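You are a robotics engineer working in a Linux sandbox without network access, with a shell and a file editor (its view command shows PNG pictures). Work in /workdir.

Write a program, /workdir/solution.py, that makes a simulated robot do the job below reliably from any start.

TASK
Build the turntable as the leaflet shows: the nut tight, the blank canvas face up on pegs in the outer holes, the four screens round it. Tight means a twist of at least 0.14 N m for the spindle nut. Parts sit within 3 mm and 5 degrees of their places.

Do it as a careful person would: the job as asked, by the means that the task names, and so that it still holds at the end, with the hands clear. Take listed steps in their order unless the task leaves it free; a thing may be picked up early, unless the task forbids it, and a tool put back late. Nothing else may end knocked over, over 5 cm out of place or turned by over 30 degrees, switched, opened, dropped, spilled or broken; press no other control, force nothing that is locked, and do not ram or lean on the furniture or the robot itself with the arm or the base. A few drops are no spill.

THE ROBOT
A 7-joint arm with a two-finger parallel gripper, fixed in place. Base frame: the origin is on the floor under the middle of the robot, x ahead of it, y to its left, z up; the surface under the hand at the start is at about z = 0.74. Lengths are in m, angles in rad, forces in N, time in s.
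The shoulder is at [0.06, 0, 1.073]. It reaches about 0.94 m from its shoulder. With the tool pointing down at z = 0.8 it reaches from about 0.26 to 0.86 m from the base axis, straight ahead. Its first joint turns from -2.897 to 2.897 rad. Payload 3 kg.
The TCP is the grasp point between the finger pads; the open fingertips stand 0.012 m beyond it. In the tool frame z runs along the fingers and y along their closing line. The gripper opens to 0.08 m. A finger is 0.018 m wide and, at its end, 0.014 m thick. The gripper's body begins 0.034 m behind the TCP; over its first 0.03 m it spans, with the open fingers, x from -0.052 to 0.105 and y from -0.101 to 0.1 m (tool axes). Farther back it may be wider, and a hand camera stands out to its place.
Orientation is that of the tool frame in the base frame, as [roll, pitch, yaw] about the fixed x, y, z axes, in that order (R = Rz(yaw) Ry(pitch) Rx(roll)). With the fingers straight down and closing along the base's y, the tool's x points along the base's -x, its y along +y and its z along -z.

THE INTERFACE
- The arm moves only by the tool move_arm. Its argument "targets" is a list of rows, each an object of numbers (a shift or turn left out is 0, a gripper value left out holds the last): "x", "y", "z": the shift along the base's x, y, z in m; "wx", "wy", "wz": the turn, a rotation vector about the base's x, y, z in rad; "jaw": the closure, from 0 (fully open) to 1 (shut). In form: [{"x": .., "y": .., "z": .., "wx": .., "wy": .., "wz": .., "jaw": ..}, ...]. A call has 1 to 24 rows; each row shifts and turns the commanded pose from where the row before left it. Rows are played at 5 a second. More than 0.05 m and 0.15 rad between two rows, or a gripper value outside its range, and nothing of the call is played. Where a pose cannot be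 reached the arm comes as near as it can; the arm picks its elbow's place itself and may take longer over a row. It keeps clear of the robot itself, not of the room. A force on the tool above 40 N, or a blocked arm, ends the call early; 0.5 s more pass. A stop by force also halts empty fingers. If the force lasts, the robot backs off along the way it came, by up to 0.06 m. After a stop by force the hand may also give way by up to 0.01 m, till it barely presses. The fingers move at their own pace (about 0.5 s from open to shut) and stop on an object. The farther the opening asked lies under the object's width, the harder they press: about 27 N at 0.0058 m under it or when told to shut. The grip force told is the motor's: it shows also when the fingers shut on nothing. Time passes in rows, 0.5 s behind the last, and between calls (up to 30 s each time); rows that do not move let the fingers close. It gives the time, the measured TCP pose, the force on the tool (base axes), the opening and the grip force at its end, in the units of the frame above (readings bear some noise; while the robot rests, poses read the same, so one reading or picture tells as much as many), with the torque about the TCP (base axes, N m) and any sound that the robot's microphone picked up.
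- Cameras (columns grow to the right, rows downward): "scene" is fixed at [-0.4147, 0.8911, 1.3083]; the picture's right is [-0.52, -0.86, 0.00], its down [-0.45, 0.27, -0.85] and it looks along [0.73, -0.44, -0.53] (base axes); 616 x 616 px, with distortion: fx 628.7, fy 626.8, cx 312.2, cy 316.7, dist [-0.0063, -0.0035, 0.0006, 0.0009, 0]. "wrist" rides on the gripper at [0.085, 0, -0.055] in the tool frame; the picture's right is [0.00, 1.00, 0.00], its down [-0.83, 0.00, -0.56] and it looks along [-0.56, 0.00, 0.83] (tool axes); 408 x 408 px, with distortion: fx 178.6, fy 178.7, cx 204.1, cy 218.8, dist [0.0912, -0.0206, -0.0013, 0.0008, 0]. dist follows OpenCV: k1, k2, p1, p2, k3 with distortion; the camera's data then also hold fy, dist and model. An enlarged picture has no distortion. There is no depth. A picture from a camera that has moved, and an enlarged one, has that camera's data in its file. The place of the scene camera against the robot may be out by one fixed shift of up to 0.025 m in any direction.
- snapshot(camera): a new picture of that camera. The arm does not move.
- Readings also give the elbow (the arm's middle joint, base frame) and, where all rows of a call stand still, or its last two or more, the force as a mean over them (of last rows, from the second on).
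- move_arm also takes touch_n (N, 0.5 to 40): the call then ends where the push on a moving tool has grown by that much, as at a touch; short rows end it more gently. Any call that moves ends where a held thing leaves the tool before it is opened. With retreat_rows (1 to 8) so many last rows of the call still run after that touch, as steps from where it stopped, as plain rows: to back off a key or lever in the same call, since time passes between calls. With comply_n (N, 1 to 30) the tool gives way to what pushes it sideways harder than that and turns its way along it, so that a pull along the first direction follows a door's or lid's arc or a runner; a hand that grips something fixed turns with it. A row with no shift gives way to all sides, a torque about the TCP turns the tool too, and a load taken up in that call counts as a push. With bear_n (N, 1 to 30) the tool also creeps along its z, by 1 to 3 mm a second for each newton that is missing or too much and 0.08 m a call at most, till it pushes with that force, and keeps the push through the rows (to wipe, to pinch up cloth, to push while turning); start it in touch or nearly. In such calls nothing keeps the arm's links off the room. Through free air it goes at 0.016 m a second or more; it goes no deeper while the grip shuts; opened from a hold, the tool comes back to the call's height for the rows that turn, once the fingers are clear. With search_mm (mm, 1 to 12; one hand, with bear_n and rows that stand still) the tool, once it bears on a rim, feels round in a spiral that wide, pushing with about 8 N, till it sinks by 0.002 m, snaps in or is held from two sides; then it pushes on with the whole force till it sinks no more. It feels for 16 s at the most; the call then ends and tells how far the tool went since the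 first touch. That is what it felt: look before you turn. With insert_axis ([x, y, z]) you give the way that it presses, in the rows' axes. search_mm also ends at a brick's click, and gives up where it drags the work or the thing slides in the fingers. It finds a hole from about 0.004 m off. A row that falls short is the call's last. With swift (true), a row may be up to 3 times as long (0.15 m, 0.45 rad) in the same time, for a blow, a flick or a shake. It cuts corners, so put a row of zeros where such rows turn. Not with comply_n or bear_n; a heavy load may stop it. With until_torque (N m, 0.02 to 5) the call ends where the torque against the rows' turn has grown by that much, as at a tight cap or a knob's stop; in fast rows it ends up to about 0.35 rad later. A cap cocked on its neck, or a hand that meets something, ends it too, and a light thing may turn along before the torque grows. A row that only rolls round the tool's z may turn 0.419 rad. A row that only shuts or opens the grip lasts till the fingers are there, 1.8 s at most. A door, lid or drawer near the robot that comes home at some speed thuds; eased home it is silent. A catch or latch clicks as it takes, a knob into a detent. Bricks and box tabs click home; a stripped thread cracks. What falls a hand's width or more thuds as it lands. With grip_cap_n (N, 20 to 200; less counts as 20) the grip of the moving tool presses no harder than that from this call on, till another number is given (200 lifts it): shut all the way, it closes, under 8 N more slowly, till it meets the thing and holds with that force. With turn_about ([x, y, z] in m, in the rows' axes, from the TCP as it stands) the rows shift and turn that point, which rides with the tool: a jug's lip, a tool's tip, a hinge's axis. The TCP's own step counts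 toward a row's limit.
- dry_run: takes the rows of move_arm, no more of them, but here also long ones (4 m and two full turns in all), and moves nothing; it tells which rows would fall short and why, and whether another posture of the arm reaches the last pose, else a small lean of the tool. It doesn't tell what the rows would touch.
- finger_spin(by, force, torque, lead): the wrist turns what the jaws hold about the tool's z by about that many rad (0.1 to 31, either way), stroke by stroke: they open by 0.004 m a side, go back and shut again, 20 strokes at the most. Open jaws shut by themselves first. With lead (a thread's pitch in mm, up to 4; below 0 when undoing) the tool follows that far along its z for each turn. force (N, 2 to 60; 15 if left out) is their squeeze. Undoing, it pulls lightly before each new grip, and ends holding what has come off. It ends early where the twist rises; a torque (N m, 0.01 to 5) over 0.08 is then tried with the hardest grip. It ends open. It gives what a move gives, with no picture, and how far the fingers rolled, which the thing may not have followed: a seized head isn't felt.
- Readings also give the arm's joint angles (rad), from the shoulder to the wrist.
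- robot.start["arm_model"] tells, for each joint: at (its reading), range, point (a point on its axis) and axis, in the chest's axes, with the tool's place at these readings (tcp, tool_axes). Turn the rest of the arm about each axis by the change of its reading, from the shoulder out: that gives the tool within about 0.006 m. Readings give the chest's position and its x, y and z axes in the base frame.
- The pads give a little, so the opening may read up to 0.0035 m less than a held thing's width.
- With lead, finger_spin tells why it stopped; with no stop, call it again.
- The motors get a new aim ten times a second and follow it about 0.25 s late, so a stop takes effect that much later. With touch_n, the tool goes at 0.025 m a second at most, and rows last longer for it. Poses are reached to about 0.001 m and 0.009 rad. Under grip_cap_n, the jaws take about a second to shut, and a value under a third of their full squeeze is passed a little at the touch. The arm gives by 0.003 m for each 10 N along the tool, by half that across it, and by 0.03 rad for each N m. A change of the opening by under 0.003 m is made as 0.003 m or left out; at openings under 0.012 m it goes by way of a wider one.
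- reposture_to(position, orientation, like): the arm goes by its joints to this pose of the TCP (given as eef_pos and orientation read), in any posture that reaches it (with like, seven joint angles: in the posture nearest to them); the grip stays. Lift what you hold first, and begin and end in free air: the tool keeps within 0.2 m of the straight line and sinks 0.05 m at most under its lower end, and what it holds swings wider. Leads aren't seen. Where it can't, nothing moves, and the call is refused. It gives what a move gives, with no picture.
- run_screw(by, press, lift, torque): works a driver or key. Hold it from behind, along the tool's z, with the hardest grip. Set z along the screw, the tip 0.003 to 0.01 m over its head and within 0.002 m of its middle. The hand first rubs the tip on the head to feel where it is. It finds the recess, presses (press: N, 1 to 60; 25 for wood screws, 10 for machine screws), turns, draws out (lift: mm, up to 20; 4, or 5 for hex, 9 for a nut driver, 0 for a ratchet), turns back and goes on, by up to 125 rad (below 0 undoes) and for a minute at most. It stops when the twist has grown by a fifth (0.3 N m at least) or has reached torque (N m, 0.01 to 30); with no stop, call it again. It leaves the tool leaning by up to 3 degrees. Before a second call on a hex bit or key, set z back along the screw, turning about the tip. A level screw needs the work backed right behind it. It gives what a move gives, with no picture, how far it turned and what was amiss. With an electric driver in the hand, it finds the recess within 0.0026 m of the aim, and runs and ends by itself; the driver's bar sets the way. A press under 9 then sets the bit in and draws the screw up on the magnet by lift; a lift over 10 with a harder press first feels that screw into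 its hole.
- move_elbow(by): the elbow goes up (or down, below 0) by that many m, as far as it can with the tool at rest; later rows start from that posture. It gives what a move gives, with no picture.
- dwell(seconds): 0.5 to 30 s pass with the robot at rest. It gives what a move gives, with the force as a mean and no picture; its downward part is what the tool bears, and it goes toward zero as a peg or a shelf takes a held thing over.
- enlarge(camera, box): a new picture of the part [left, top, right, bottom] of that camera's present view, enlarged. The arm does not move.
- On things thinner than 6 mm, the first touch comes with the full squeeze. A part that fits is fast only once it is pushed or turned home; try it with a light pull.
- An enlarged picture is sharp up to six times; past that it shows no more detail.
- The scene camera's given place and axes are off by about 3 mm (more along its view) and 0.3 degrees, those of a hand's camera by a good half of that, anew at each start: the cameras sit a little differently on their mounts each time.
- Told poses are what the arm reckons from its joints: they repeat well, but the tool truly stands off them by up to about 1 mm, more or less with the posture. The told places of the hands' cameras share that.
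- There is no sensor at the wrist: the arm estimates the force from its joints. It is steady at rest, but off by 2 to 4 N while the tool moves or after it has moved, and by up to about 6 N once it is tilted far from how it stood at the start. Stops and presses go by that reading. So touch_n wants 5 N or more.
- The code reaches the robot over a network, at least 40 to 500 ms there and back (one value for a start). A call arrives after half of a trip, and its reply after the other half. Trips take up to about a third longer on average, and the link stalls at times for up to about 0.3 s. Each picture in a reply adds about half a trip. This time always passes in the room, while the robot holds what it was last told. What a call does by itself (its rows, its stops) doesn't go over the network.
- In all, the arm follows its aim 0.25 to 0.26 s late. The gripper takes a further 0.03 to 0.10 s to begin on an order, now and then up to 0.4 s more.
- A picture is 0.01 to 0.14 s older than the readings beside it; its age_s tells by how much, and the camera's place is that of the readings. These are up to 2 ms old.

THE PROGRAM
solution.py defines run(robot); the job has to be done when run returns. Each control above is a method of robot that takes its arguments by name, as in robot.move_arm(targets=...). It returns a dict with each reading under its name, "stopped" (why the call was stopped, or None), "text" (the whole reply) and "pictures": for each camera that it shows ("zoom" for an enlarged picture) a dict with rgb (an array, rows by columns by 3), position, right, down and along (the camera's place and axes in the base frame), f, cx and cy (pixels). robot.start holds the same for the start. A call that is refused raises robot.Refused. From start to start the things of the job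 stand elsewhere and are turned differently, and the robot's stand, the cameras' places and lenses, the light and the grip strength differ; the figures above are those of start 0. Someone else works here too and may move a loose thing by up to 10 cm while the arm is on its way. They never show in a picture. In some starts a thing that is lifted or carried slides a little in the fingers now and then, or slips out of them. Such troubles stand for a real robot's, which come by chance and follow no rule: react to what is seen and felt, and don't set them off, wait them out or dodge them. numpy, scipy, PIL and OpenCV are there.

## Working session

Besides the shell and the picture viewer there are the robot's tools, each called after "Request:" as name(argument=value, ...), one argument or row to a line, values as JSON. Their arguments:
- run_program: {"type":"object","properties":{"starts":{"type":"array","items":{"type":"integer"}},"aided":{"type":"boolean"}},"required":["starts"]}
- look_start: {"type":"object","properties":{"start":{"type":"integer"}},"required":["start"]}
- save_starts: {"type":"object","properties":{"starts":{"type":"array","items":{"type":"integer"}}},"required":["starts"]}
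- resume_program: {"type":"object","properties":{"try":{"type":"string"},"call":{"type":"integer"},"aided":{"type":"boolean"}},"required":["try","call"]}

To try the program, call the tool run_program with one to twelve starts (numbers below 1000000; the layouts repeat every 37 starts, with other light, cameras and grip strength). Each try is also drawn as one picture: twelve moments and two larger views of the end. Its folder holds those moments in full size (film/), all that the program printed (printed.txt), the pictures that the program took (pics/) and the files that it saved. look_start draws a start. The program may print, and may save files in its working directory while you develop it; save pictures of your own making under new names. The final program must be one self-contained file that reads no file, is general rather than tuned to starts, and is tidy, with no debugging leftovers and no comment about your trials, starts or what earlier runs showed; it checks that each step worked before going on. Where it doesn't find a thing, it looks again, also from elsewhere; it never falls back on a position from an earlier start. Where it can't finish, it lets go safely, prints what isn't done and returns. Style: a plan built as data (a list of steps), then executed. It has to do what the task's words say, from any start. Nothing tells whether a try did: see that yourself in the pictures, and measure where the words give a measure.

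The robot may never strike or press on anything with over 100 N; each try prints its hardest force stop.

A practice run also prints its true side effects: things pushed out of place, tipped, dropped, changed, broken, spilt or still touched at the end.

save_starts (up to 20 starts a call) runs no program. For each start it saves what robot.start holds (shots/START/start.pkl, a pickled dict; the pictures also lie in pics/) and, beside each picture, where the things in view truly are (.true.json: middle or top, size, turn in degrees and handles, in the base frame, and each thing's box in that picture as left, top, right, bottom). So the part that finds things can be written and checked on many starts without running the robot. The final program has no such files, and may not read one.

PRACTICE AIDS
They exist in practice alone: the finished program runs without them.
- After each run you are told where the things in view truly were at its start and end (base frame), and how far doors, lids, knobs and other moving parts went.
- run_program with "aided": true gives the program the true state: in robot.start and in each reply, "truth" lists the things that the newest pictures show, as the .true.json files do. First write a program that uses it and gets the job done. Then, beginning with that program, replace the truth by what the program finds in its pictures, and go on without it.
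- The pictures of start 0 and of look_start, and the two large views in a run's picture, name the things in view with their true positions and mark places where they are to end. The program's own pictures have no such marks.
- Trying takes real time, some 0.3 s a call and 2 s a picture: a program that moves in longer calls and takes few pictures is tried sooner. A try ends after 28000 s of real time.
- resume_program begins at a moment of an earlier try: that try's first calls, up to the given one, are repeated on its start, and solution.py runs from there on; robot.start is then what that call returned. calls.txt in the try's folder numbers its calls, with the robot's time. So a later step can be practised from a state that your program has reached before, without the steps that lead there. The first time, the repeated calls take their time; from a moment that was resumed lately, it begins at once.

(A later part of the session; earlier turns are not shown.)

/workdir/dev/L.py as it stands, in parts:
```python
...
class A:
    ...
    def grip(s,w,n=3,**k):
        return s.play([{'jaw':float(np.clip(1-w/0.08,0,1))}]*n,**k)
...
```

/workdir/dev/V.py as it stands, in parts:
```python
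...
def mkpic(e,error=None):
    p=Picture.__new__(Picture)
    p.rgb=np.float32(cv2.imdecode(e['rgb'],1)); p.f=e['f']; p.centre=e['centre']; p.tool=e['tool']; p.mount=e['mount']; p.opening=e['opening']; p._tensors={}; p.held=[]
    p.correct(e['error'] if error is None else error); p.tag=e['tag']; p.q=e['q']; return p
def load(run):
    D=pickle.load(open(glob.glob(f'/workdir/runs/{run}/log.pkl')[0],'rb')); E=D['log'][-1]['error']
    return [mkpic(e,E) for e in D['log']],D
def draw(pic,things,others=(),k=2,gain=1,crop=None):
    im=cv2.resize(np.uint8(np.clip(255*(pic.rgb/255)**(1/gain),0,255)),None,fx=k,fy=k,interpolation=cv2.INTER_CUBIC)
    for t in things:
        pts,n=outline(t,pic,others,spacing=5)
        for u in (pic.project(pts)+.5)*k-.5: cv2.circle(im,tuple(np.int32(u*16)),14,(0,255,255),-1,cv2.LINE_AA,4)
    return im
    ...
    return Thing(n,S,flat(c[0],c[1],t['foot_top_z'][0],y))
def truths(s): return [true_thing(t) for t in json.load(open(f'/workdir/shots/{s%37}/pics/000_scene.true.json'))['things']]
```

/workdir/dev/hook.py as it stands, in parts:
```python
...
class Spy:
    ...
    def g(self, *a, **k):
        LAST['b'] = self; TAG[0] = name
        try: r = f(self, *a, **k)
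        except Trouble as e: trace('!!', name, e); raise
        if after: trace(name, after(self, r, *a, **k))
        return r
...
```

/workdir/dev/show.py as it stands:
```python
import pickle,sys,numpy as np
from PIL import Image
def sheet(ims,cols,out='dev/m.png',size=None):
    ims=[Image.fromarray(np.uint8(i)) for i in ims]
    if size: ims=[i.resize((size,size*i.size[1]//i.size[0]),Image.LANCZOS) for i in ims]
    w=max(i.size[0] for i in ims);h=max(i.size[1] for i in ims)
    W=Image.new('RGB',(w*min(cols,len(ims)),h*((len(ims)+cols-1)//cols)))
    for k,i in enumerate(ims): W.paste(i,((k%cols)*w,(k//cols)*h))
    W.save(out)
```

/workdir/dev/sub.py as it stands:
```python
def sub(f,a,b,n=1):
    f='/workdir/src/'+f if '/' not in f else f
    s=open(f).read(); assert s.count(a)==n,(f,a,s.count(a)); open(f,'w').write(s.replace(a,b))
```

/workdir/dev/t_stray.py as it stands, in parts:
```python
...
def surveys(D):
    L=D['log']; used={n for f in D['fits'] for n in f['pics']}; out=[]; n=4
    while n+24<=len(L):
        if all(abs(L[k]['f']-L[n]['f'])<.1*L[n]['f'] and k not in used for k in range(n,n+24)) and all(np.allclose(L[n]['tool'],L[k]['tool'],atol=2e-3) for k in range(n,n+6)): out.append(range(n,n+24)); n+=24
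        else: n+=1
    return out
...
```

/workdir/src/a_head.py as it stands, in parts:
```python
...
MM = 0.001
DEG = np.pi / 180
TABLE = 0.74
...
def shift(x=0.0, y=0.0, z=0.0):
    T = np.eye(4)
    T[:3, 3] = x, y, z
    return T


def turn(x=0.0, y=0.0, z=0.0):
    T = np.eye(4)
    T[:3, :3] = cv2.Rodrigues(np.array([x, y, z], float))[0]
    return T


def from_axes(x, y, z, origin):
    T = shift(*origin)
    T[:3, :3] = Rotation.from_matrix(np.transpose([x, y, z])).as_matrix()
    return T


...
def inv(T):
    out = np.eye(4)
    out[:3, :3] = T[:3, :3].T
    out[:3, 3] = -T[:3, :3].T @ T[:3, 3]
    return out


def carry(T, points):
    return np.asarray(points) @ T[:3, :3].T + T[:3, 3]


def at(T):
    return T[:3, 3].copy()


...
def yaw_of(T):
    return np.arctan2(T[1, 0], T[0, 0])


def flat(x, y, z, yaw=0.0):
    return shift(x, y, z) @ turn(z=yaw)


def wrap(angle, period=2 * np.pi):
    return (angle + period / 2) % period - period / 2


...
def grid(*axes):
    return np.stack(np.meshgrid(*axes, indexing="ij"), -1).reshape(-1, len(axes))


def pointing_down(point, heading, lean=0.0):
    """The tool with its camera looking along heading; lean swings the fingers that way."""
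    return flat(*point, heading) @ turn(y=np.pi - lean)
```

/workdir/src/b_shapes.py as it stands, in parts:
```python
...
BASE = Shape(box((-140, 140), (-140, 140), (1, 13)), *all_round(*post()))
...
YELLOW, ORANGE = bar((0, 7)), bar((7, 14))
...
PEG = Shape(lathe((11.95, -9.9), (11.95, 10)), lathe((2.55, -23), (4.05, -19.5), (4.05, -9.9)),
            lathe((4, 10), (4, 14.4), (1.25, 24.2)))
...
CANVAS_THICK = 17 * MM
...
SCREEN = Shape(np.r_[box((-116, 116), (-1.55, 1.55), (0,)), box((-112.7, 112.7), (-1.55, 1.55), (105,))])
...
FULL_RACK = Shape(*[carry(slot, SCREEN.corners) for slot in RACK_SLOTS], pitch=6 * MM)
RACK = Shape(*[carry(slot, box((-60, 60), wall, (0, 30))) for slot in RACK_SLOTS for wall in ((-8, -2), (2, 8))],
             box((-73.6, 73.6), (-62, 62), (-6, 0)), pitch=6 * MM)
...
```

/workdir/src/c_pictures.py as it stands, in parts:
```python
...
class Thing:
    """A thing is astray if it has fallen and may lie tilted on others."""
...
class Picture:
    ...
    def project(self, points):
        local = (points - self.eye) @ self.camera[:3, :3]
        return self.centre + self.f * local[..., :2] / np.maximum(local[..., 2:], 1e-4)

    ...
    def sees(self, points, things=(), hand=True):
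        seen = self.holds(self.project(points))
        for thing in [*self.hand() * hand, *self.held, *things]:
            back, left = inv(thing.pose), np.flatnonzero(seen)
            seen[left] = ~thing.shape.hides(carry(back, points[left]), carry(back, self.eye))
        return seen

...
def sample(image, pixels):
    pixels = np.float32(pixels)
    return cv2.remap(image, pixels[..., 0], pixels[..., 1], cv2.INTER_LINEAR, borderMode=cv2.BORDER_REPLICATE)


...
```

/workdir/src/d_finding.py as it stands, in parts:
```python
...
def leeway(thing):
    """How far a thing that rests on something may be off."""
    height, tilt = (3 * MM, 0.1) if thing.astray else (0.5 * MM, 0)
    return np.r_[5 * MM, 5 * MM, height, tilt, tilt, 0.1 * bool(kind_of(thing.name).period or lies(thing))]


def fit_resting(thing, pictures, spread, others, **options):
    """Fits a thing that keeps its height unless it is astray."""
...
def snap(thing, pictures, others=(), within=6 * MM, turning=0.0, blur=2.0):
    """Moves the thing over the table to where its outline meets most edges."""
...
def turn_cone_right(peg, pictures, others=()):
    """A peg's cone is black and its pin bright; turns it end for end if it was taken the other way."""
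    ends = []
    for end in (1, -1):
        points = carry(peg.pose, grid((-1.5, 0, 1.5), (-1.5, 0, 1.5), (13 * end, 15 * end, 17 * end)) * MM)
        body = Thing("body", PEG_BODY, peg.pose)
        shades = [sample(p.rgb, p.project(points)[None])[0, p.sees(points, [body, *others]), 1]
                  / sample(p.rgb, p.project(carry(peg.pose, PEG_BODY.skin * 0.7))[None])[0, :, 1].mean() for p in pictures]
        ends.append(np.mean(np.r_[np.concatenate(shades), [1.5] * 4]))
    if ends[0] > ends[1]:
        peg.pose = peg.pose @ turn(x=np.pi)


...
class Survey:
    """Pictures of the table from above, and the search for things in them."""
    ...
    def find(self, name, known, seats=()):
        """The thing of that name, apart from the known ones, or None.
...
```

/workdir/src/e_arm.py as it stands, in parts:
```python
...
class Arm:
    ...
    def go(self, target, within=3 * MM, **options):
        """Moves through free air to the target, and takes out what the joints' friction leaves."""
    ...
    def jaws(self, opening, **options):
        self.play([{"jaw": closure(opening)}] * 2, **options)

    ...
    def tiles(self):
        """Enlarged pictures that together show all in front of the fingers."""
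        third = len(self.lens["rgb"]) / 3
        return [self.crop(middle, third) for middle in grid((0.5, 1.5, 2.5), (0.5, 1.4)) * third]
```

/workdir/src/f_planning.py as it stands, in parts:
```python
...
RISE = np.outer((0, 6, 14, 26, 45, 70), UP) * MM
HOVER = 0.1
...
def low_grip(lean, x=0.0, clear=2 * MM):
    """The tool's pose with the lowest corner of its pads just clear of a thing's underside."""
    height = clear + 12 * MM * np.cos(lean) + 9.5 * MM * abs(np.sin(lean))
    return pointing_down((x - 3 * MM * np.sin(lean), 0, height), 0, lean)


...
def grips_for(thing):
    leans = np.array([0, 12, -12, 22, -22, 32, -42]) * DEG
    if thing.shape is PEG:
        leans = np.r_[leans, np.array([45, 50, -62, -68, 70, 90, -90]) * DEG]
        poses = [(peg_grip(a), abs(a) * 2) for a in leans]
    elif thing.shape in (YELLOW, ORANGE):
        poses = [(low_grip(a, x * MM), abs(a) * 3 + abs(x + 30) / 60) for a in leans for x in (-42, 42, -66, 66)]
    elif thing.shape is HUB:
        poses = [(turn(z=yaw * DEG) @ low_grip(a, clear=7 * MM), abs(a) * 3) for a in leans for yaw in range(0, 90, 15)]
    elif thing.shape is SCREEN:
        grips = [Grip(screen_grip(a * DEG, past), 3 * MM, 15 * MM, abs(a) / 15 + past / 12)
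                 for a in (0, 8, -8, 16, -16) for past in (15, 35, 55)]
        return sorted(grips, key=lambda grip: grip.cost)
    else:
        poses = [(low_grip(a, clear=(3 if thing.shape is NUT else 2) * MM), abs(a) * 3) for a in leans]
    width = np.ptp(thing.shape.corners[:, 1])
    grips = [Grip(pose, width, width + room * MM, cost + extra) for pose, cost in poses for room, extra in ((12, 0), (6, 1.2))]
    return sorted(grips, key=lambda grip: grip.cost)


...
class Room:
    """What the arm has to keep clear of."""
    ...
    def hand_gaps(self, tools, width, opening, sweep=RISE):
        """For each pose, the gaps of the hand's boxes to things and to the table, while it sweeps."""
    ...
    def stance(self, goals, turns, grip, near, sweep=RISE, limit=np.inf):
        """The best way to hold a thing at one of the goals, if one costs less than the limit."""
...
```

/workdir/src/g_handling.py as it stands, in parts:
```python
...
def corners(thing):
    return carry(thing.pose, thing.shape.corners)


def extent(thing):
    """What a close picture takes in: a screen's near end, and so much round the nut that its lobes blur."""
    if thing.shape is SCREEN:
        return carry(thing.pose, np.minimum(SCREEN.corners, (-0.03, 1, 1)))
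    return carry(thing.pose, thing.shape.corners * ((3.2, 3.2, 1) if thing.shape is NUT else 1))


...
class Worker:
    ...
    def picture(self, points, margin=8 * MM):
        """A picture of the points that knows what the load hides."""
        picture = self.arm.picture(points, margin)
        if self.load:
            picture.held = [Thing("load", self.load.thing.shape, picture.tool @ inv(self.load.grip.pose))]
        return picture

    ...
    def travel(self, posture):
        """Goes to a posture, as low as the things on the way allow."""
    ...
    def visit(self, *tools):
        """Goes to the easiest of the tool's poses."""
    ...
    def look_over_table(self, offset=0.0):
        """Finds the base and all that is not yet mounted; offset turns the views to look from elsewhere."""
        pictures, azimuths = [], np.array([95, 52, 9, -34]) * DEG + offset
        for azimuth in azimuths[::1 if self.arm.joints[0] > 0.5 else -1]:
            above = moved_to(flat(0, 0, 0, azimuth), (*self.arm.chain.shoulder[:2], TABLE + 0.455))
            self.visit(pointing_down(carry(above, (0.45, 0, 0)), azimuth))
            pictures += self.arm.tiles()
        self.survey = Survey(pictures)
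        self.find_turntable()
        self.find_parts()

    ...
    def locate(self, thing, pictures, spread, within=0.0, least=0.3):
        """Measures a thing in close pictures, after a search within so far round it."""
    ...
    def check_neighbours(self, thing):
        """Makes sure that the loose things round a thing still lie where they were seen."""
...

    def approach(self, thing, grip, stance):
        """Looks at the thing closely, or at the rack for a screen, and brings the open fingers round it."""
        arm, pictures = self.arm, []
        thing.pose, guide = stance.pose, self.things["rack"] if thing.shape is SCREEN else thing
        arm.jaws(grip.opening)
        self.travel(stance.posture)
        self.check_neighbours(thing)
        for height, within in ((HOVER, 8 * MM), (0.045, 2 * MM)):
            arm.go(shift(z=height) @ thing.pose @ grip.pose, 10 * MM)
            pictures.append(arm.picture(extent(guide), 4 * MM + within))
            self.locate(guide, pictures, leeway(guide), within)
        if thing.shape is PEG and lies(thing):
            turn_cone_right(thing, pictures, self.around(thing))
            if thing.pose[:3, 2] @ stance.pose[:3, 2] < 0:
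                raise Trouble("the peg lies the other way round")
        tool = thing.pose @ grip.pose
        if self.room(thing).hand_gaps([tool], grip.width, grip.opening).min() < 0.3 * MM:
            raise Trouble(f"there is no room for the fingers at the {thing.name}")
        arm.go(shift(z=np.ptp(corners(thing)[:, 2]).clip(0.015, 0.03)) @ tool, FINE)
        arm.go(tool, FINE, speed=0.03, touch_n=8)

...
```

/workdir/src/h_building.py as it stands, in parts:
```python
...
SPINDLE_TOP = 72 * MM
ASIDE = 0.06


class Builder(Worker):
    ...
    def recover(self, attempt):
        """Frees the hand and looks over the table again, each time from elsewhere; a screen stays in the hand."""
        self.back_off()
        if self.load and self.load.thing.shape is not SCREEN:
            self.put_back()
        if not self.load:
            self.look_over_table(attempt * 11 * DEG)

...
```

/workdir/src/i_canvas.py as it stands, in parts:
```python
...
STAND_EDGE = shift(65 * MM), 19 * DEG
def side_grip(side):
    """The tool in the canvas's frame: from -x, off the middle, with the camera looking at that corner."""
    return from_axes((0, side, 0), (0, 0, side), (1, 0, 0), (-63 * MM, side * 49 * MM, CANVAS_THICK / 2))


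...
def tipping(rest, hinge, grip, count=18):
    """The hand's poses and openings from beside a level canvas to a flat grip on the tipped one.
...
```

```bash
cd /workdir && cat > /tmp/t_can2.py <<'E'
exec(open('dev/V.py').read())
base=flat(.4,.4,TABLE)
W=[Thing('base',BASE,base),Thing('y',YELLOW,base@shift(z=.04)),Thing('o',ORANGE,base@flat(0,0,.04,np.pi/2))]+[Thing('p',PEG,base@turn(z=k*np.pi/2)@shift(.08,0,.064)) for k in range(4)]
R=Room(None,W); R0=Room(None,W[1:]); rest=base@shift(z=.074)
grips=[]
for d in sorted(glob.glob('runs/02[6-8]_*')):
    D=pickle.load(open(d+'/log.pkl','rb'))
    for f in [f for f in D['fits'] if f['who']=='see_load' and f['name']=='canvas'][1::2]:
        tool=D['log'][f['pics'][-1]]['tool']; g=inv(f['pose'])@tool; s=np.sign(g[1,3])
        grips.append(g); print(d[5:],(at(g)*1e3).round(1),'yaw',round(np.arctan2(g[1,2],g[0,2])/DEG*s,1))
pickle.dump(grips,open('/tmp/grips.pkl','wb'))
def gaps(G,hdir,a,R=R):
    h=(turn(z=-np.sign(G[1,3])*hdir*DEG)@shift(60.5*MM),a*DEG); way=tipping(rest,h,G,7)
    return np.array([R.hand_gaps([t],o,o,RISE[:1])[0] for t,o in way])
G=side_grip(1)
for a in (18,21,24,27,30):
    gp=gaps(G,45,a); print(a,(gp.min(0)*1e3).round(1),(gp.min(1)*1e3).round(1),(gaps(G,45,a,R0).min(0)*1e3).round(1))
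for y in (43,46,49,52,55,58):
  for yaw in (-6,-3,0,3,6):
    G=shift(-63*MM,y*MM,0)@turn(z=yaw*DEG)@shift(63*MM,-49*MM,0)@side_grip(1)
    gp=gaps(G,45,21); print(y,yaw,(gp.min(0)*1e3).round(1),(gp.min(1)*1e3).round(1))
E
python /tmp/t_can2.py
```

```text
026_start16 [-56.4 -50.5   8.7] yaw -1.6
026_start36 [-56.7 -51.5   8.7] yaw -2.8
027_start0 [-60.6 -53.8   8.7] yaw -3.3
027_start1 [-60.1 -53.2   8.7] yaw -2.9
027_start10 [-57.5 -50.    8.7] yaw -2.8
027_start12 [-61.  -51.6   8.6] yaw -3.1
027_start9 [-59.6 -51.2   8.7] yaw -3.3
028_start11 [-57.5 -50.1   8.7] yaw -2.6
028_start15 [-55.5 -51.6   8.6] yaw -2.3
028_start17 [-56.9 -51.9   8.7] yaw -2.9
028_start2 [-59.8 -51.2   8.7] yaw -2.4
028_start3 [-60.8 -53.    8.6] yaw -5.5
028_start30 [-56.5 -52.2   8.7] yaw -2.5
028_start31 [-60.5 -53.4   8.8] yaw -2.5
028_start32 [-57.1 -52.7   8.6] yaw -2.6
028_start5 [-61.4 -52.4   8.7] yaw -3.6
028_start7 [-60.1 -50.4   8.7] yaw -1.7
028_start8 [-58.6 -51.4   8.7] yaw -3.2
028_start8 [-57.3 -54.4   8.7] yaw -4.4
028_start8 [-61.5 -53.6   8.7] yaw -6.4
028_start8 [-64.1 -56.8   8.7] yaw -7.4
18 [29.4 27.9 26.8 10.5  8.4 56.6 44.7 38.4] [25.5  8.4  8.6  9.5 13.3 16.2 15.7 14.9 12.9 10.5] [ 29.4  27.9  26.8  12.9   8.4  84.9 104.6 101.4]
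21 [29.4 27.9 26.8  9.6  8.4 56.6 44.7 38.4] [25.5  8.4  8.6  9.5 13.9 17.5 18.  14.8 12.   9.6] [ 29.4  27.9  26.8  12.9   8.4  84.9 104.6 101.4]
24 [29.4 27.9 26.8  9.4  8.4 56.6 44.7 38.4] [25.5  8.4  8.6  9.5 14.6 18.9 17.6 14.1 11.3  9.4] [ 29.4  27.9  26.8  12.9   8.4  84.9 104.6 101.4]
27 [29.4 27.9 26.8 11.5  8.4 56.6 44.7 38.4] [25.5  8.4  8.6  9.5 15.4 20.7 17.3 13.7 11.5 15.8] [ 29.4  27.9  26.8  12.9   8.4  84.9 104.6 101.4]
30 [29.4 27.9 26.8 12.9  8.4 56.6 44.7 38.4] [25.5  8.4  8.6  9.5 16.1 20.5 17.1 13.9 16.9 25.2] [ 29.4  27.9  26.8  12.9   8.4  84.9 104.6 101.4]
43 -6 [21.6 24.1 23.4 10.2 10.  56.6 45.2 38.2] [21.6 10.  11.2 12.7 17.4 19.4 16.8 14.8 12.6 10.2]
43 -3 [24.2 22.8 21.9 11.9  8.9 56.6 45.2 38.2] [25.7  8.9  9.7 11.  15.6 19.7 20.2 17.8 15.5 13.1]
43 0 [23.8 22.  20.8 10.   8.4 56.7 44.7 38.4] [31.3  8.4  8.6  9.5 13.9 17.5 18.4 18.3 17.2 14.4]
43 3 [22.1 20.7 19.2  8.1  7.9 56.8 44.5 38. ] [33.8  8.1  7.9  8.4 12.4 15.3 16.  15.8 14.7 12. ]
43 6 [20.  19.6 17.6  6.4  7.7 57.1 44.5 37.5] [34.5  6.4  7.7  7.7 11.2 13.1 13.7 13.4 12.2  9.6]
46 -6 [28.4 27.  26.3  7.4 10.2 56.6 45.2 38.2] [23.1 10.2 11.5 12.9 17.7 16.5 13.9 11.8  9.6  7.4]
46 -3 [27.  25.8 25.  10.2  9.  56.6 45.1 38.2] [25.8  9.   9.8 11.2 15.8 20.3 17.3 14.8 12.6 10.2]
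46 0 [26.6 25.  23.8 11.3  8.4 56.6 44.7 38.4] [28.4  8.4  8.6  9.5 13.9 17.5 19.6 17.7 14.9 12.5]
46 3 [25.5 23.9 22.5  9.4  7.9 56.6 44.5 38. ] [31.   8.3  7.9  8.3 12.3 15.8 17.2 17.1 16.2 14.2]
46 6 [24.5 22.8 20.7  7.4  7.7 56.8 44.5 37.5] [33.5  7.4  7.8  7.7 11.  14.  14.8 14.6 13.6 11.8]
49 -6 [31.1 30.  29.3  4.4 10.4 56.6 45.3 38.3] [20.2 10.4 11.7 13.1 15.5 13.6 11.   8.8  6.8  4.4]
49 -3 [30.3 28.9 28.   7.3  9.1 56.6 45.1 38.2] [22.9  9.1  9.9 11.3 15.9 17.4 14.4 11.9  9.6  7.3]
49 0 [29.4 27.9 26.8  9.6  8.4 56.6 44.7 38.4] [25.5  8.4  8.6  9.5 13.9 17.5 18.  14.8 12.   9.6]
49 3 [28.4 26.8 25.4 10.9  7.9 56.6 44.5 38. ] [28.1  8.3  7.9  8.3 12.2 15.7 18.5 17.6 14.3 11.6]
49 6 [27.3 25.8 23.7  8.8  7.6 56.6 44.5 37.5] [30.7  8.8  7.8  7.6 10.9 14.1 16.  16.  15.2 13.4]
52 -6 [32.  32.9 32.3  1.6 10.6 56.6 45.3 38.7] [17.4 10.6 11.9 13.3 12.6 10.7  8.   5.9  3.8  1.6]
52 -3 [26.9 31.9 31.   4.4  9.1 56.4 45.1 38.5] [20.1  9.1 10.  11.4 16.  14.5 11.5  8.9  6.7  4.4]
52 0 [25.1 30.9 29.8  6.7  8.4 56.3 44.7 38.6] [22.7  8.4  8.6  9.5 13.9 17.5 15.1 11.8  9.   6.7]
52 3 [31.  29.8 28.4  8.7  7.9 56.5 44.5 38.1] [25.3  8.3  7.9  8.2 12.1 15.6 18.4 14.7 11.4  8.7]
52 6 [30.1 28.8 26.6 10.5  7.6 56.6 44.5 37.5] [27.9  9.   7.9  7.6 10.7 13.9 16.7 17.7 13.9 10.5]
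55 -6 [26.5 35.9 35.2  0.  11.1 56.6 45.3 39.3] [14.5 10.9 10.9 10.9  9.7  7.7  5.   3.   0.9  0. ]
55 -3 [24.6 34.9 34.   1.6  9.4 56.3 45.1 39. ] [17.3  9.4 10.3 11.7 13.4 11.5  8.6  5.9  3.8  1.6]
55 0 [23.  33.9 32.8  3.9  8.5 56.1 44.7 39. ] [19.9  8.5  8.7  9.6 14.  15.2 12.2  8.8  6.2  3.9]
55 3 [21.7 32.8 31.3  5.9  7.9 56.1 44.5 38.5] [22.6  8.5  7.9  8.1 12.  15.5 15.8 11.7  8.5  5.9]
55 6 [33.  31.8 29.6  7.7  7.6 56.3 44.5 37.7] [25.1  9.2  8.   7.6 10.6 13.7 16.5 14.8 11.   7.7]
58 -6 [24.2 36.3 33.6  0.  12.4 56.6 45.3 40.1] [11.8  7.9  7.9  7.9  6.7  4.9  2.   0.1  0.   0. ]
58 -3 [22.5 37.5 35.7  0.  10.6 56.2 45.  39.8] [14.6 10.6 11.4 11.6 10.4  8.5  5.7  3.   0.9  0. ]
58 0 [21.1 36.9 35.8  1.   9.4 55.9 44.7 39.7] [17.2  9.4  9.6 10.5 14.  12.2  9.3  5.9  3.3  1. ]
58 3 [20.  35.7 34.2  3.1  8.5 55.9 44.5 39.1] [19.9  9.1  8.5  8.7 12.3 15.6 12.9  8.8  5.6  3.1]
58 6 [35.2 34.8 32.5  5.   7.9 56.  44.5 38.2] [22.4  9.8  8.4  7.9 10.5 13.6 16.4 11.8  8.   5. ]
```

```bash
cd /workdir && cp -r src /tmp/src_bak2 && cat > /tmp/ed.py <<'E'
from sub import sub
sub('d_finding.py',"ends.append(np.mean(np.r_[np.concatenate(shades), [1.5] * 4]))","ends.append(np.concatenate([*shades, [1.5] * 4]).mean())")
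sub('f_planning.py',"""        poses = [(turn(z=yaw * DEG) @ low_grip(a, clear=7 * MM), abs(a) * 3) for a in leans for yaw in range(0, 90, 15)]""",
"""        poses = [(turn(z=(45 + off) * DEG) @ low_grip(a, clear=7 * MM), abs(a) * 3 + (off / 22) ** 2)
                 for a in leans for off in (0, -12, 12, -30, 30, 45)]""")
sub('g_handling.py','''    def approach(self, thing, grip, stance):
        """Looks at the thing closely, or at the rack for a screen, and brings the open fingers round it."""
        arm, pictures = self.arm, []
        thing.pose, guide = stance.pose, self.things["rack"] if thing.shape is SCREEN else thing
        arm.jaws(grip.opening)
        self.travel(stance.posture)
        self.check_neighbours(thing)
        for height, within in ((HOVER, 8 * MM), (0.045, 2 * MM)):
            arm.go(shift(z=height) @ thing.pose @ grip.pose, 10 * MM)
            pictures.append(arm.picture(extent(guide), 4 * MM + within))
            self.locate(guide, pictures, leeway(guide), within)
''','''    def sight(self, thing, tool):
        """Measures a thing from two heights over the tool's pose at it; returns the pictures."""
        relative, pictures = inv(thing.pose) @ tool, []
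        for height, within in ((HOVER, 8 * MM), (0.045, 2 * MM)):
            self.arm.go(shift(z=height) @ thing.pose @ relative, 10 * MM)
            pictures.append(self.arm.picture(extent(thing), 4 * MM + within))
            self.locate(thing, pictures[-1:], leeway(thing), within)
        self.locate(thing, pictures, leeway(thing))
        return pictures

    def approach(self, thing, grip, stance):
        """Looks at the thing closely, or at the rack for a screen, and brings the open fingers round it."""
        arm, thing.pose = self.arm, stance.pose
        arm.jaws(grip.opening)
        self.travel(stance.posture)
        self.check_neighbours(thing)
        pictures = self.sight(self.things["rack"] if thing.shape is SCREEN else thing, thing.pose @ grip.pose)
''')
sub('i_canvas.py','''        arm, pictures = self.arm, []
        arm.jaws(tipping(canvas.pose, STAND_EDGE, grip)[0][1])
        self.travel(posture)
        for height, within in ((HOVER, 8 * MM), (0.04, 2 * MM)):
            arm.go(shift(z=height) @ tipping(canvas.pose, STAND_EDGE, grip)[0][0], 10 * MM)
            pictures.append(arm.picture(corners(canvas)))
            self.locate(canvas, pictures, leeway(canvas), within)
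''','''        arm, (outside, opening) = self.arm, tipping(canvas.pose, STAND_EDGE, grip)[0]
        arm.jaws(opening)
        self.travel(posture)
        self.sight(canvas, outside)
''')
sub('i_canvas.py','''    """The tool in the canvas's frame: from -x, off the middle, with the camera looking at that corner."""
    return from_axes((0, side, 0), (0, 0, side), (1, 0, 0), (-63 * MM, side * 49 * MM, CANVAS_THICK / 2))
''','''    """The tool in the canvas's frame: from -x, beside the stand, and turned out to clear the base's posts."""
    tool = from_axes((0, side, 0), (0, 0, side), (1, 0, 0), (0, 0, 0))
    return flat(-64 * MM, side * 48.5 * MM, CANVAS_THICK / 2, side * 5 * DEG) @ tool
''')
sub('g_handling.py','''            self.visit(pointing_down(carry(above, (0.45, 0, 0)), azimuth))
            pictures += self.arm.tiles()
''','''            self.visit(*[pointing_down(carry(above, (0.45, 0, 0)), azimuth)])
            pictures += self.arm.tiles()
''')
sub('g_handling.py','''self.visit(*[pointing_down(carry(above, (0.45, 0, 0)), azimuth)])''','''self.visit(pointing_down(carry(above, (0.45, 0, 0)), azimuth))''')
sub('h_building.py',"self.look_over_table(attempt * 11 * DEG)","self.look_over_table(VIEW_OFFSETS[attempt % len(VIEW_OFFSETS)])")
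sub('h_building.py',"ASIDE = 0.06\n","ASIDE = 0.06\nVIEW_OFFSETS = np.array([0, -12, 7, -21]) * DEG\n")
E
PYTHONPATH=dev python /tmp/ed.py; grep -n "find_screens" runs/02[6-8]_*/trace.txt | cut -c1-200; grep -h "azimuth\|meet\|reach" runs/028_*/trace.txt | cut -c1-250 | head
```

```text
runs/026_start16/trace.txt:143: 668.0 c450 find_screens rack p132 sh 0.52 d [ 0.2 -0.6  0.4] [-0. -0.  0.] at [0.0957 0.679  0.7467] | true-est [-9.7 10.  -0.2] tilt 1
runs/026_start36/trace.txt:151: 756.9 c448 find_screens rack p133 sh 0.54 d [-0.8 -0.2  1.3] [-0.  -0.   0.2] at [0.0604 0.7143 0.7465] | true-est [-10.4  10.7   0. ] tilt 1
runs/027_start0/trace.txt:155: 759.6 c473 find_screens rack p136 sh 0.55 d [0.6 0.6 0.2] [-0.  -0.   0.2] at [0.0622 0.7139 0.7462] | true-est [-12.2  11.1   0.3] tilt 1
runs/027_start1/trace.txt:150: 784.9 c496 find_screens rack p159 sh 0.50 d [-2.  -0.5  0.6] [-0.  0.  0.] at [-0.0103  0.7847  0.7467] | true-est [-9.7 10.3 -0.2] tilt 1
runs/027_start10/trace.txt:146: 861.2 c472 find_screens rack p136 sh 0.54 d [-1.1 -0.4  0.1] [-0.  -0.  -0.1] at [0.0245 0.7496 0.7471] | true-est [-9.5 10.4 -0.6] tilt 1
runs/027_start12/trace.txt:165: 909.9 c568 find_screens rack p190 sh 0.45 d [0.2 2.  0.2] [-0.  -0.  -0.1] at [-0.0102  0.7841  0.7462] | true-est [-9.8 10.9  0.3] tilt 1
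runs/027_start9/trace.txt:139: 791.5 c457 find_screens rack p133 sh 0.48 d [-1.7  0.6 -0.2] [-0.   0.  -0.2] at [0.4978 0.5617 0.7461] | true-est [ 0.2 15.3  0.4] tilt 1
runs/028_start11/trace.txt:154: 796.1 c479 find_screens rack p136 sh 0.45 d [-1.2 -0.9  0.2] [-0.  -0.   0.2] at [-0.009   0.785   0.7462] | true-est [-11.   10.    0.3] tilt 1
runs/028_start15/trace.txt:179: 921.9 c556 find_screens rack p190 sh 0.59 d [ -0.7 -33.2   0.1] [-0.   0.  -0.2] at [0.0958 0.82   0.7461] | true-est [-9.8 11.   0.4] tilt 1
runs/028_start17/trace.txt:162: 817.1 c475 find_screens rack p140 sh 0.52 d [-1.2  0.2  0.5] [-0.  -0.  -0.1] at [0.0247 0.6792 0.7465] | true-est [-9.7  9.8  0. ] tilt 1
runs/028_start2/trace.txt:177: 811.1 c529 find_screens rack p169 sh 0.54 d [-0.5 -2.5  0.8] [-0.   0.  -0.2] at [0.1677 0.75   0.7468] | true-est [-11.7  10.   -0.3] tilt 1
runs/028_start3/trace.txt:165: 862.0 c514 find_screens rack p144 sh 0.53 d [-0.4  0.3  0.9] [-0.  -0.   0.4] at [0.0263 0.7499 0.7469] | true-est [-11.3  10.1  -0.4] tilt 1
runs/028_start30/trace.txt:152: 736.8 c474 find_screens rack p136 sh 0.49 d [-0.4  0.3 -0. ] [-0.   0.  -0.1] at [0.0606 0.7838 0.746 ] | true-est [-10.6  11.2   0.5] tilt 1
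runs/028_start31/trace.txt:153: 924.5 c485 find_screens rack p135 sh 0.46 d [-1.1 -0.4  0.1] [-0.  -0.  -0.1] at [0.6475 0.4111 0.7461] | true-est [ 0.5 15.9  0.4] tilt 1
runs/028_start32/trace.txt:168:1066.8 c539 find_screens rack p172 sh 0.59 d [ 1.4 -0.7  0.4] [-0.  -0.   0.1] at [0.097  0.6795 0.7464] | true-est [-11.    9.5   0.1] tilt 1
runs/028_start5/trace.txt:179:1114.1 c622 find_screens rack p243 sh 0.23 d [ 15.9 -29.9  -0. ] [-0.   0.  -1.5] at [0.0779 0.7207 0.746 ] | true-est [ -3.9 -19.7   0.5] tilt 1
runs/028_start5/trace.txt:182:1160.6 c660 find_screens rack p268 sh 0.52 d [-0.5  0.8  0.7] [-0.  0.  0.] at [0.0605 0.7136 0.7467] | true-est [-10.5  11.4  -0.2] tilt 1
runs/028_start7/trace.txt:162: 763.9 c494 find_screens rack p140 sh 0.59 d [-0.8 -1.5  0.3] [-0.  0. -0.] at [0.061  0.7148 0.7463] | true-est [-11.   10.2   0.2] tilt 1
 361.2 c244     move_arm {'out of reach, approached as far as the arm can': "row 24 (row 24: the arm would meet the robot's body; short by 0.01 m and 0.017 rad)"} tcp [-0.2114  0.3614  1.1921] F [1.8, 0.2, -1.7] w 0.015
1030.4 c721     move_arm {'out of reach, approached as far as the arm can': "row 6 (row 6: the arm would meet the robot's body; short by 0.036 m and 0.087 rad)"} tcp [-0.1398  0.4328  1.1676] F [-0.1, 0.3, -0.9] w 0.0589
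1031.2 c722     move_arm {'out of reach, approached as far as the arm can': "row 1 (row 1: the arm would meet the robot's body; short by 0.023 m and 0.052 rad)"} tcp [-0.1397  0.4331  1.1678] F [-0.3, 0.4, -0.9] w 0.0589
1031.9 c723     move_arm {'out of reach, approached as far as the arm can': "row 1 (row 1: the arm would meet the robot's body; short by 0.023 m and 0.052 rad)"} tcp [-0.1397  0.4331  1.1678] F [-0.3, 0.4, -0.9] w 0.0589
1032.7 c724     move_arm {'out of reach, approached as far as the arm can': "row 1 (row 1: the arm would meet the robot's body; short by 0.023 m and 0.052 rad)"} tcp [-0.1397  0.4331  1.1678] F [-0.3, 0.4, -1.0] w 0.0589
1033.5 c725     move_arm {'out of reach, approached as far as the arm can': "row 1 (row 1: the arm would meet the robot's body; short by 0.023 m and 0.052 rad)"} tcp [-0.1397  0.4331  1.1678] F [-0.3, 0.4, -0.9] w 0.0589
1034.3 c726     move_arm {'out of reach, approached as far as the arm can': "row 1 (row 1: the arm would meet the robot's body; short by 0.023 m and 0.052 rad)"} tcp [-0.1397  0.4331  1.1678] F [-0.3, 0.3, -0.9] w 0.0589
```

```bash
cd /workdir && cat > /tmp/t_rack.py <<'E'
exec(open('dev/V.py').read())
for d in sorted(glob.glob('runs/02[6-8]_*')):
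    D=pickle.load(open(d+'/log.pkl','rb')); F=[f for f in D['fits'] if f['who']=='find_screens']
    for f in F:
        p=mkpic(D['log'][f['pics'][-1]]); good=F[-1]['pose']; out=[]; t0=time.time()
        for x,y in grid((-.016,0,.016),(-.032,0,.032)):
            g=Thing('rack',FULL_RACK,f['ref']@shift(x,y))
            snap(g,[p],(),12*MM,3*DEG,blur=3.5); s=fit_resting(g,[p],leeway(g),())
            out.append((round(s,2),tuple((carry(inv(good),at(g.pose))[:2]*1e3).round(0).astype(int).tolist())))
        print(d[5:],round(time.time()-t0,1),sorted(out,reverse=True)[:7])
E
OMP_NUM_THREADS=1 python /tmp/t_rack.py | sed 's/np.float64//g'
```

```text
026_start16 0.4 [(np.float32(0.53), (0, 0)), (np.float32(0.52), (0, 0)), (np.float32(0.52), (0, 0)), (np.float32(0.46), (0, 32)), (np.float32(0.46), (0, 32)), (np.float32(0.46), (0, 32)), (np.float32(0.45), (0, -32))]
026_start36 0.5 [(np.float32(0.54), (0, 0)), (np.float32(0.54), (0, 0)), (np.float32(0.53), (0, 0)), (np.float32(0.52), (0, -32)), (np.float32(0.52), (0, -32)), (np.float32(0.51), (0, -32)), (np.float32(0.45), (0, 32))]
027_start0 0.4 [(np.float32(0.55), (0, 0)), (np.float32(0.55), (0, 0)), (np.float32(0.55), (0, 0)), (np.float32(0.52), (0, -32)), (np.float32(0.52), (0, -32)), (np.float32(0.52), (0, -32)), (np.float32(0.51), (0, 32))]
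027_start1 0.4 [(np.float32(0.5), (0, 0)), (np.float32(0.5), (0, 0)), (np.float32(0.5), (0, 0)), (np.float32(0.49), (0, -32)), (np.float32(0.49), (0, -32)), (np.float32(0.49), (0, -32)), (np.float32(0.44), (0, 32))]
027_start10 0.5 [(np.float32(0.54), (0, 0)), (np.float32(0.54), (0, 0)), (np.float32(0.54), (0, 0)), (np.float32(0.52), (0, 32)), (np.float32(0.52), (0, 32)), (np.float32(0.52), (0, 32)), (np.float32(0.52), (0, -32))]
027_start12 0.5 [(np.float32(0.45), (0, 0)), (np.float32(0.45), (0, 0)), (np.float32(0.45), (0, 0)), (np.float32(0.43), (0, -32)), (np.float32(0.43), (0, -32)), (np.float32(0.43), (-4, 29)), (np.float32(0.43), (-5, 29))]
027_start9 0.4 [(np.float32(0.48), (4, 0)), (np.float32(0.48), (0, 0)), (np.float32(0.48), (0, 0)), (np.float32(0.46), (5, -32)), (np.float32(0.46), (0, -32)), (np.float32(0.46), (0, -32)), (np.float32(0.44), (5, 32))]
028_start11 0.5 [(np.float32(0.45), (0, 29)), (np.float32(0.45), (0, 0)), (np.float32(0.45), (0, 0)), (np.float32(0.45), (0, 0)), (np.float32(0.43), (0, 32)), (np.float32(0.43), (0, -32)), (np.float32(0.43), (0, -32))]
028_start15 0.4 [(np.float32(0.59), (0, 0)), (np.float32(0.59), (0, 0)), (np.float32(0.59), (0, 0)), (np.float32(0.49), (0, 32)), (np.float32(0.49), (0, 32)), (np.float32(0.47), (-4, 32)), (np.float32(0.42), (0, 64))]
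028_start17 0.4 [(np.float32(0.52), (0, 0)), (np.float32(0.52), (0, 0)), (np.float32(0.52), (0, 0)), (np.float32(0.49), (0, -32)), (np.float32(0.49), (0, -32)), (np.float32(0.49), (0, -32)), (np.float32(0.47), (0, 32))]
028_start2 0.5 [(np.float32(0.54), (0, 0)), (np.float32(0.54), (0, 0)), (np.float32(0.54), (0, 0)), (np.float32(0.48), (0, 29)), (np.float32(0.48), (0, 29)), (np.float32(0.44), (1, -35)), (np.float32(0.4), (-4, -33))]
028_start3 0.4 [(np.float32(0.53), (0, 0)), (np.float32(0.53), (0, 0)), (np.float32(0.53), (0, 0)), (np.float32(0.51), (0, -32)), (np.float32(0.51), (0, -32)), (np.float32(0.51), (0, -32)), (np.float32(0.46), (0, 32))]
028_start30 0.4 [(np.float32(0.49), (0, 0)), (np.float32(0.49), (0, 0)), (np.float32(0.49), (0, 0)), (np.float32(0.48), (0, -32)), (np.float32(0.47), (0, -32)), (np.float32(0.47), (0, -32)), (np.float32(0.46), (0, 32))]
028_start31 0.4 [(np.float32(0.46), (0, 0)), (np.float32(0.46), (0, 0)), (np.float32(0.46), (0, 0)), (np.float32(0.45), (0, 32)), (np.float32(0.45), (0, -32)), (np.float32(0.45), (0, -32)), (np.float32(0.44), (1, 32))]
028_start32 0.4 [(np.float32(0.59), (0, 0)), (np.float32(0.59), (0, 0)), (np.float32(0.59), (0, 0)), (np.float32(0.54), (0, -32)), (np.float32(0.54), (0, -32)), (np.float32(0.53), (0, -32)), (np.float32(0.52), (0, 32))]
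028_start5 0.5 [(np.float32(0.24), (15, -8)), (np.float32(0.23), (21, -7)), (np.float32(0.21), (1, -20)), (np.float32(0.21), (-7, -3)), (np.float32(0.21), (-10, -4)), (np.float32(0.2), (-13, 32)), (np.float32(0.18), (-3, 0))]
028_start5 0.5 [(np.float32(0.52), (0, 0)), (np.float32(0.52), (0, 0)), (np.float32(0.52), (0, 0)), (np.float32(0.49), (0, -32)), (np.float32(0.49), (0, -32)), (np.float32(0.49), (0, -32)), (np.float32(0.45), (0, 32))]
028_start7 0.4 [(np.float32(0.59), (0, 0)), (np.float32(0.59), (-1, 0)), (np.float32(0.59), (-1, 0)), (np.float32(0.54), (0, -32)), (np.float32(0.53), (-1, -32)), (np.float32(0.53), (-1, -32)), (np.float32(0.52), (0, 32))]
```

```bash
cd /workdir && cat > /tmp/t_rack2.py <<'E'
exec(open('dev/V.py').read())
ims=[]
for d in ('028_start5','028_start11','028_start31','027_start12','028_start15'):
    D=pickle.load(open('runs/'+d+'/log.pkl','rb')); F=[f for f in D['fits'] if f['who']=='find_screens']
    for f in F:
        p=mkpic(D['log'][f['pics'][-1]]); good=F[-1]['pose']
        ims.append(cv2.resize(draw(p,[Thing('r',RACK,good)],k=1),(520,520)))
from PIL import Image
Image.fromarray(np.vstack([np.hstack(ims[:3]),np.hstack(ims[3:6])])).save('dev/m.png')
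E
OMP_NUM_THREADS=1 python /tmp/t_rack2.py
```

```text
(no output)
```

View /workdir/dev/m.png

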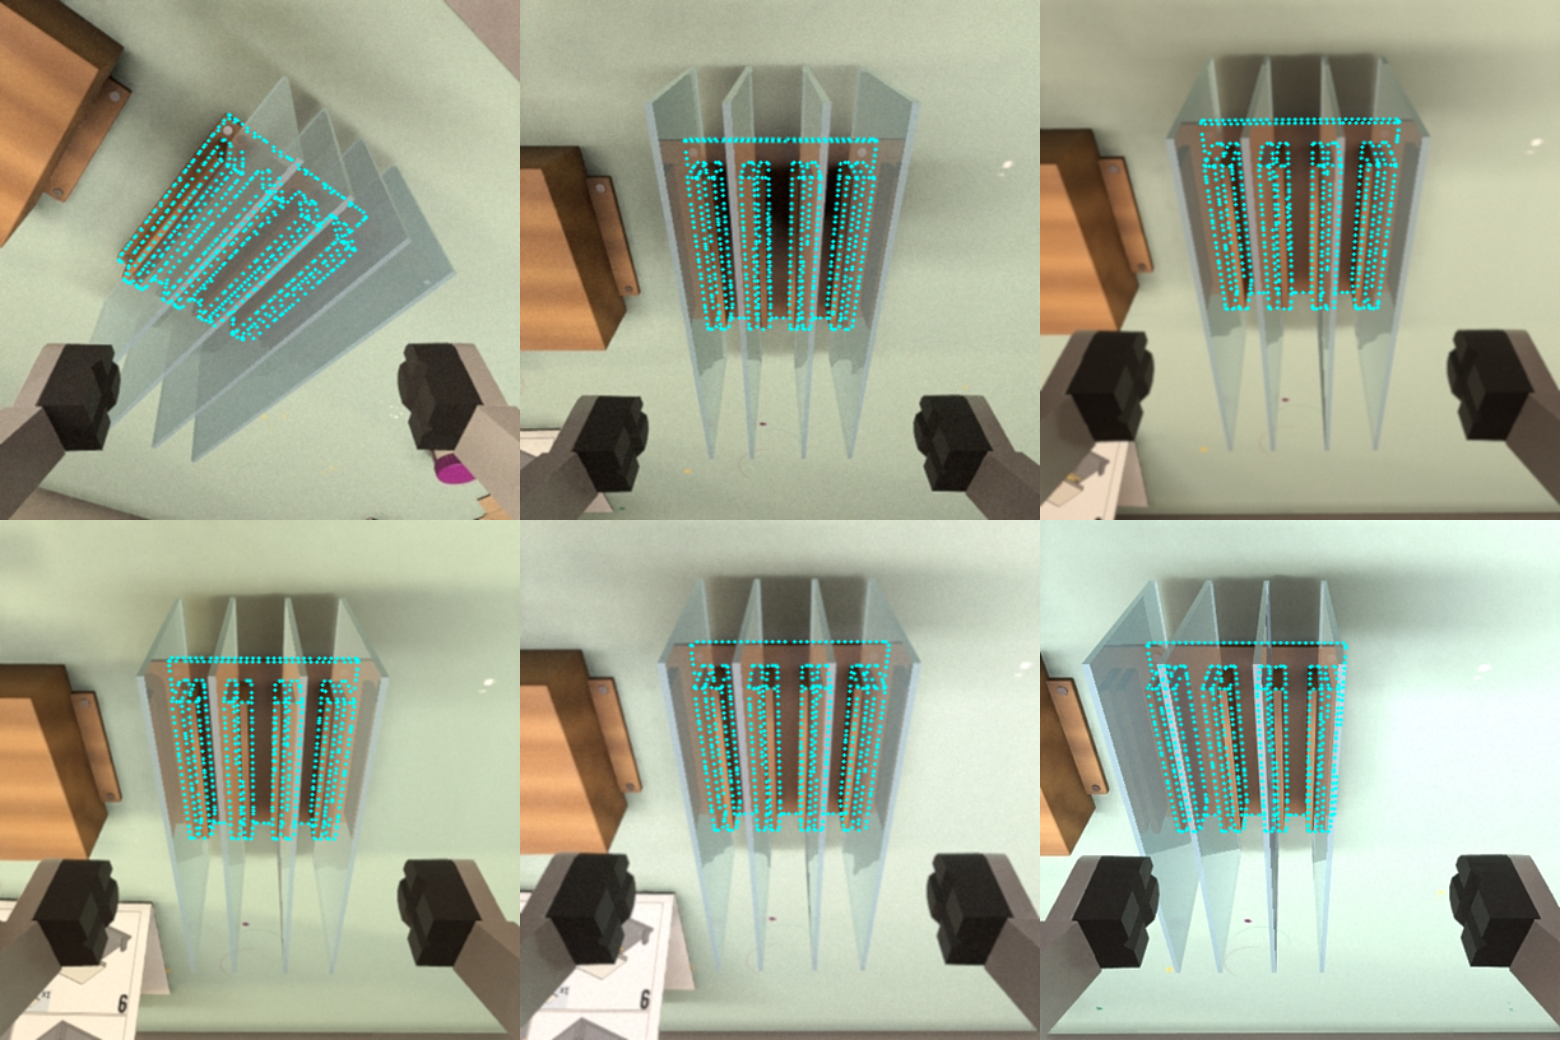

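```bash
cd /workdir && cat dev/t_stray.py; ls runs | tr '\n' ' '; python - <<'E'
import json
T=json.load(open('shots/5/pics/000_scene.true.json'))
print([ (t['name'],t['centre'],t['yaw']) for t in T['things'] if 'screen' in t['name']], T.keys())
E
```

```text
exec(open('dev/V.py').read())
def surveys(D):
    L=D['log']; used={n for f in D['fits'] for n in f['pics']}; out=[]; n=4
    while n+24<=len(L):
        if all(abs(L[k]['f']-L[n]['f'])<.1*L[n]['f'] and k not in used for k in range(n,n+24)) and all(np.allclose(L[n]['tool'],L[k]['tool'],atol=2e-3) for k in range(n,n+6)): out.append(range(n,n+24)); n+=24
        else: n+=1
    return out
if __name__=='__main__':
    D=pickle.load(open('runs/027_start2/log.pkl','rb')); S=surveys(D); print(S)
    w=Worker.__new__(Worker); w.things={}; w.mounted=[]; w.load=None; w.errand='',[]
    for r in S[:3]:
        t0=time.time(); w.survey=Survey([mkpic(D['log'][n]) for n in r]); w.find_turntable(); w.find_parts()
        print(f'{time.time()-t0:.0f}s',' '.join(f"{n}{'(A)'*t.astray}{at(t.pose).round(3)}" for n,t in w.things.items()))
        w.errand='slide ring',[w.things['base'].pose@shift(z=.014)]
    print(list(itertools.islice(w.survey.free_spots(w.others(),np.array([.06,0,1])),3)))
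002_start1 004_start3 005_start3 006_start5 007_start5 008_start20 009_start20 010_start20 011_start20 012_start20 013_start20 014_start0 014_start20 014_start3 014_start5 015_start0 016_start1 016_start18 016_start2 016_start22 016_start25 016_start27 016_start29 016_start3 016_start31 016_start32 016_start4 016_start7 017_start17 017_start20 018_start17 018_start20 019_start20 020_start20 021_start20 022_start15 022_start20 023_start20 024_start20 025_start20 026_start16 026_start17 026_start36 026_start8 027_start0 027_start1 027_start10 027_start11 027_start12 027_start2 027_start5 027_start9 028_start11 028_start15 028_start17 028_start18 028_start2 028_start3 028_start30 028_start31 028_start32 028_start5 028_start7 028_start8 [('splash screen', [0.028, 0.747, 0.799], 45.0), ('splash screen', [0.05, 0.725, 0.799], 45.0), ('splash screen', [0.074, 0.701, 0.799], 45.0), ('splash screen', [0.095, 0.68, 0.799], 45.0)] dict_keys(['time_s', 'things'])
```

```bash
cd /workdir && cat > dev/t_rack.py <<'E'
exec(open('dev/t_stray.py').read().split("if __name__")[0])
import re
def rack_truth(s):
    T=[t for t in json.load(open(f'/workdir/shots/{s%37}/pics/000_scene.true.json'))['things'] if 'screen' in t['name']]
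    return flat(*np.mean([t['centre'] for t in T],0)[:2],TABLE+.006,T[0]['yaw']*DEG)
CASES=[]
for d in sorted(glob.glob('runs/016_*')+glob.glob('runs/02[6-8]_*')):
    try: D=pickle.load(open(d+'/log.pkl','rb'))
    except Exception as e: continue
    if not isinstance(D,dict): continue
    D.setdefault('fits',[]); 
    for r in surveys(D):
        try: CASES.append((d[5:],r.start,[mkpic(D['log'][n],D['log'][-1]['error']) for n in r],rack_truth(int(d.split('start')[1]))))
        except Exception as e: print(d,e)
if __name__=='__main__':
  for d,n,P,good in CASES:
    try: S=Survey(P)
    except Trouble: continue
    known=[]
    for name in ('base','canvas','leaflet','holder'):
        t=S.find(name,known); known+=[t]*(t is not None)
    t=S.find('rack',known)
    sh=np.concatenate([sample(S.shades[p],p.project(pts)[None])[0][p.sees(pts)] for p in S.shades for pts in [carry(good,grid(np.arange(-60,61,6),np.arange(-55,56,6),(10,))*MM)]])
    print(d,n,t and ((carry(inv(good),at(t.pose))[:2]*1e3).round(0),round(wrap(yaw_of(t.pose)-yaw_of(good),np.pi)/DEG)),'board',np.percentile(sh,(15,50,85),axis=0).T.round(2).tolist() if len(sh) else None)
E
OMP_NUM_THREADS=1 python dev/t_rack.py 2>&1 | sed -E 's/([0-9]\.[0-9]{2})[0-9]+/\1/g'
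```

```text
(no output)
```

```bash
cd /workdir && python - <<'E'
exec(open('dev/t_rack.py').read().split("if __name__=='__main__':\n  for d,n")[0])
print(len(CASES))
E
head -c 300 dev/t_stray.py; ls runs/016_start1
```

```text
65
exec(open('dev/V.py').read())
def surveys(D):
    L=D['log']; used={n for f in D['fits'] for n in f['pics']}; out=[]; n=4
    while n+24<=len(L):
        if all(abs(L[k]['f']-L[n]['f'])<.1*L[n]['f'] and k not in used for k in range(n,n+24)) and all(np.allclose(L[n]['tool'],L[k]['tool'],atol=2e-3) focalls.txt
film
film.png
log.pkl
pics
printed.txt
solution.py
```

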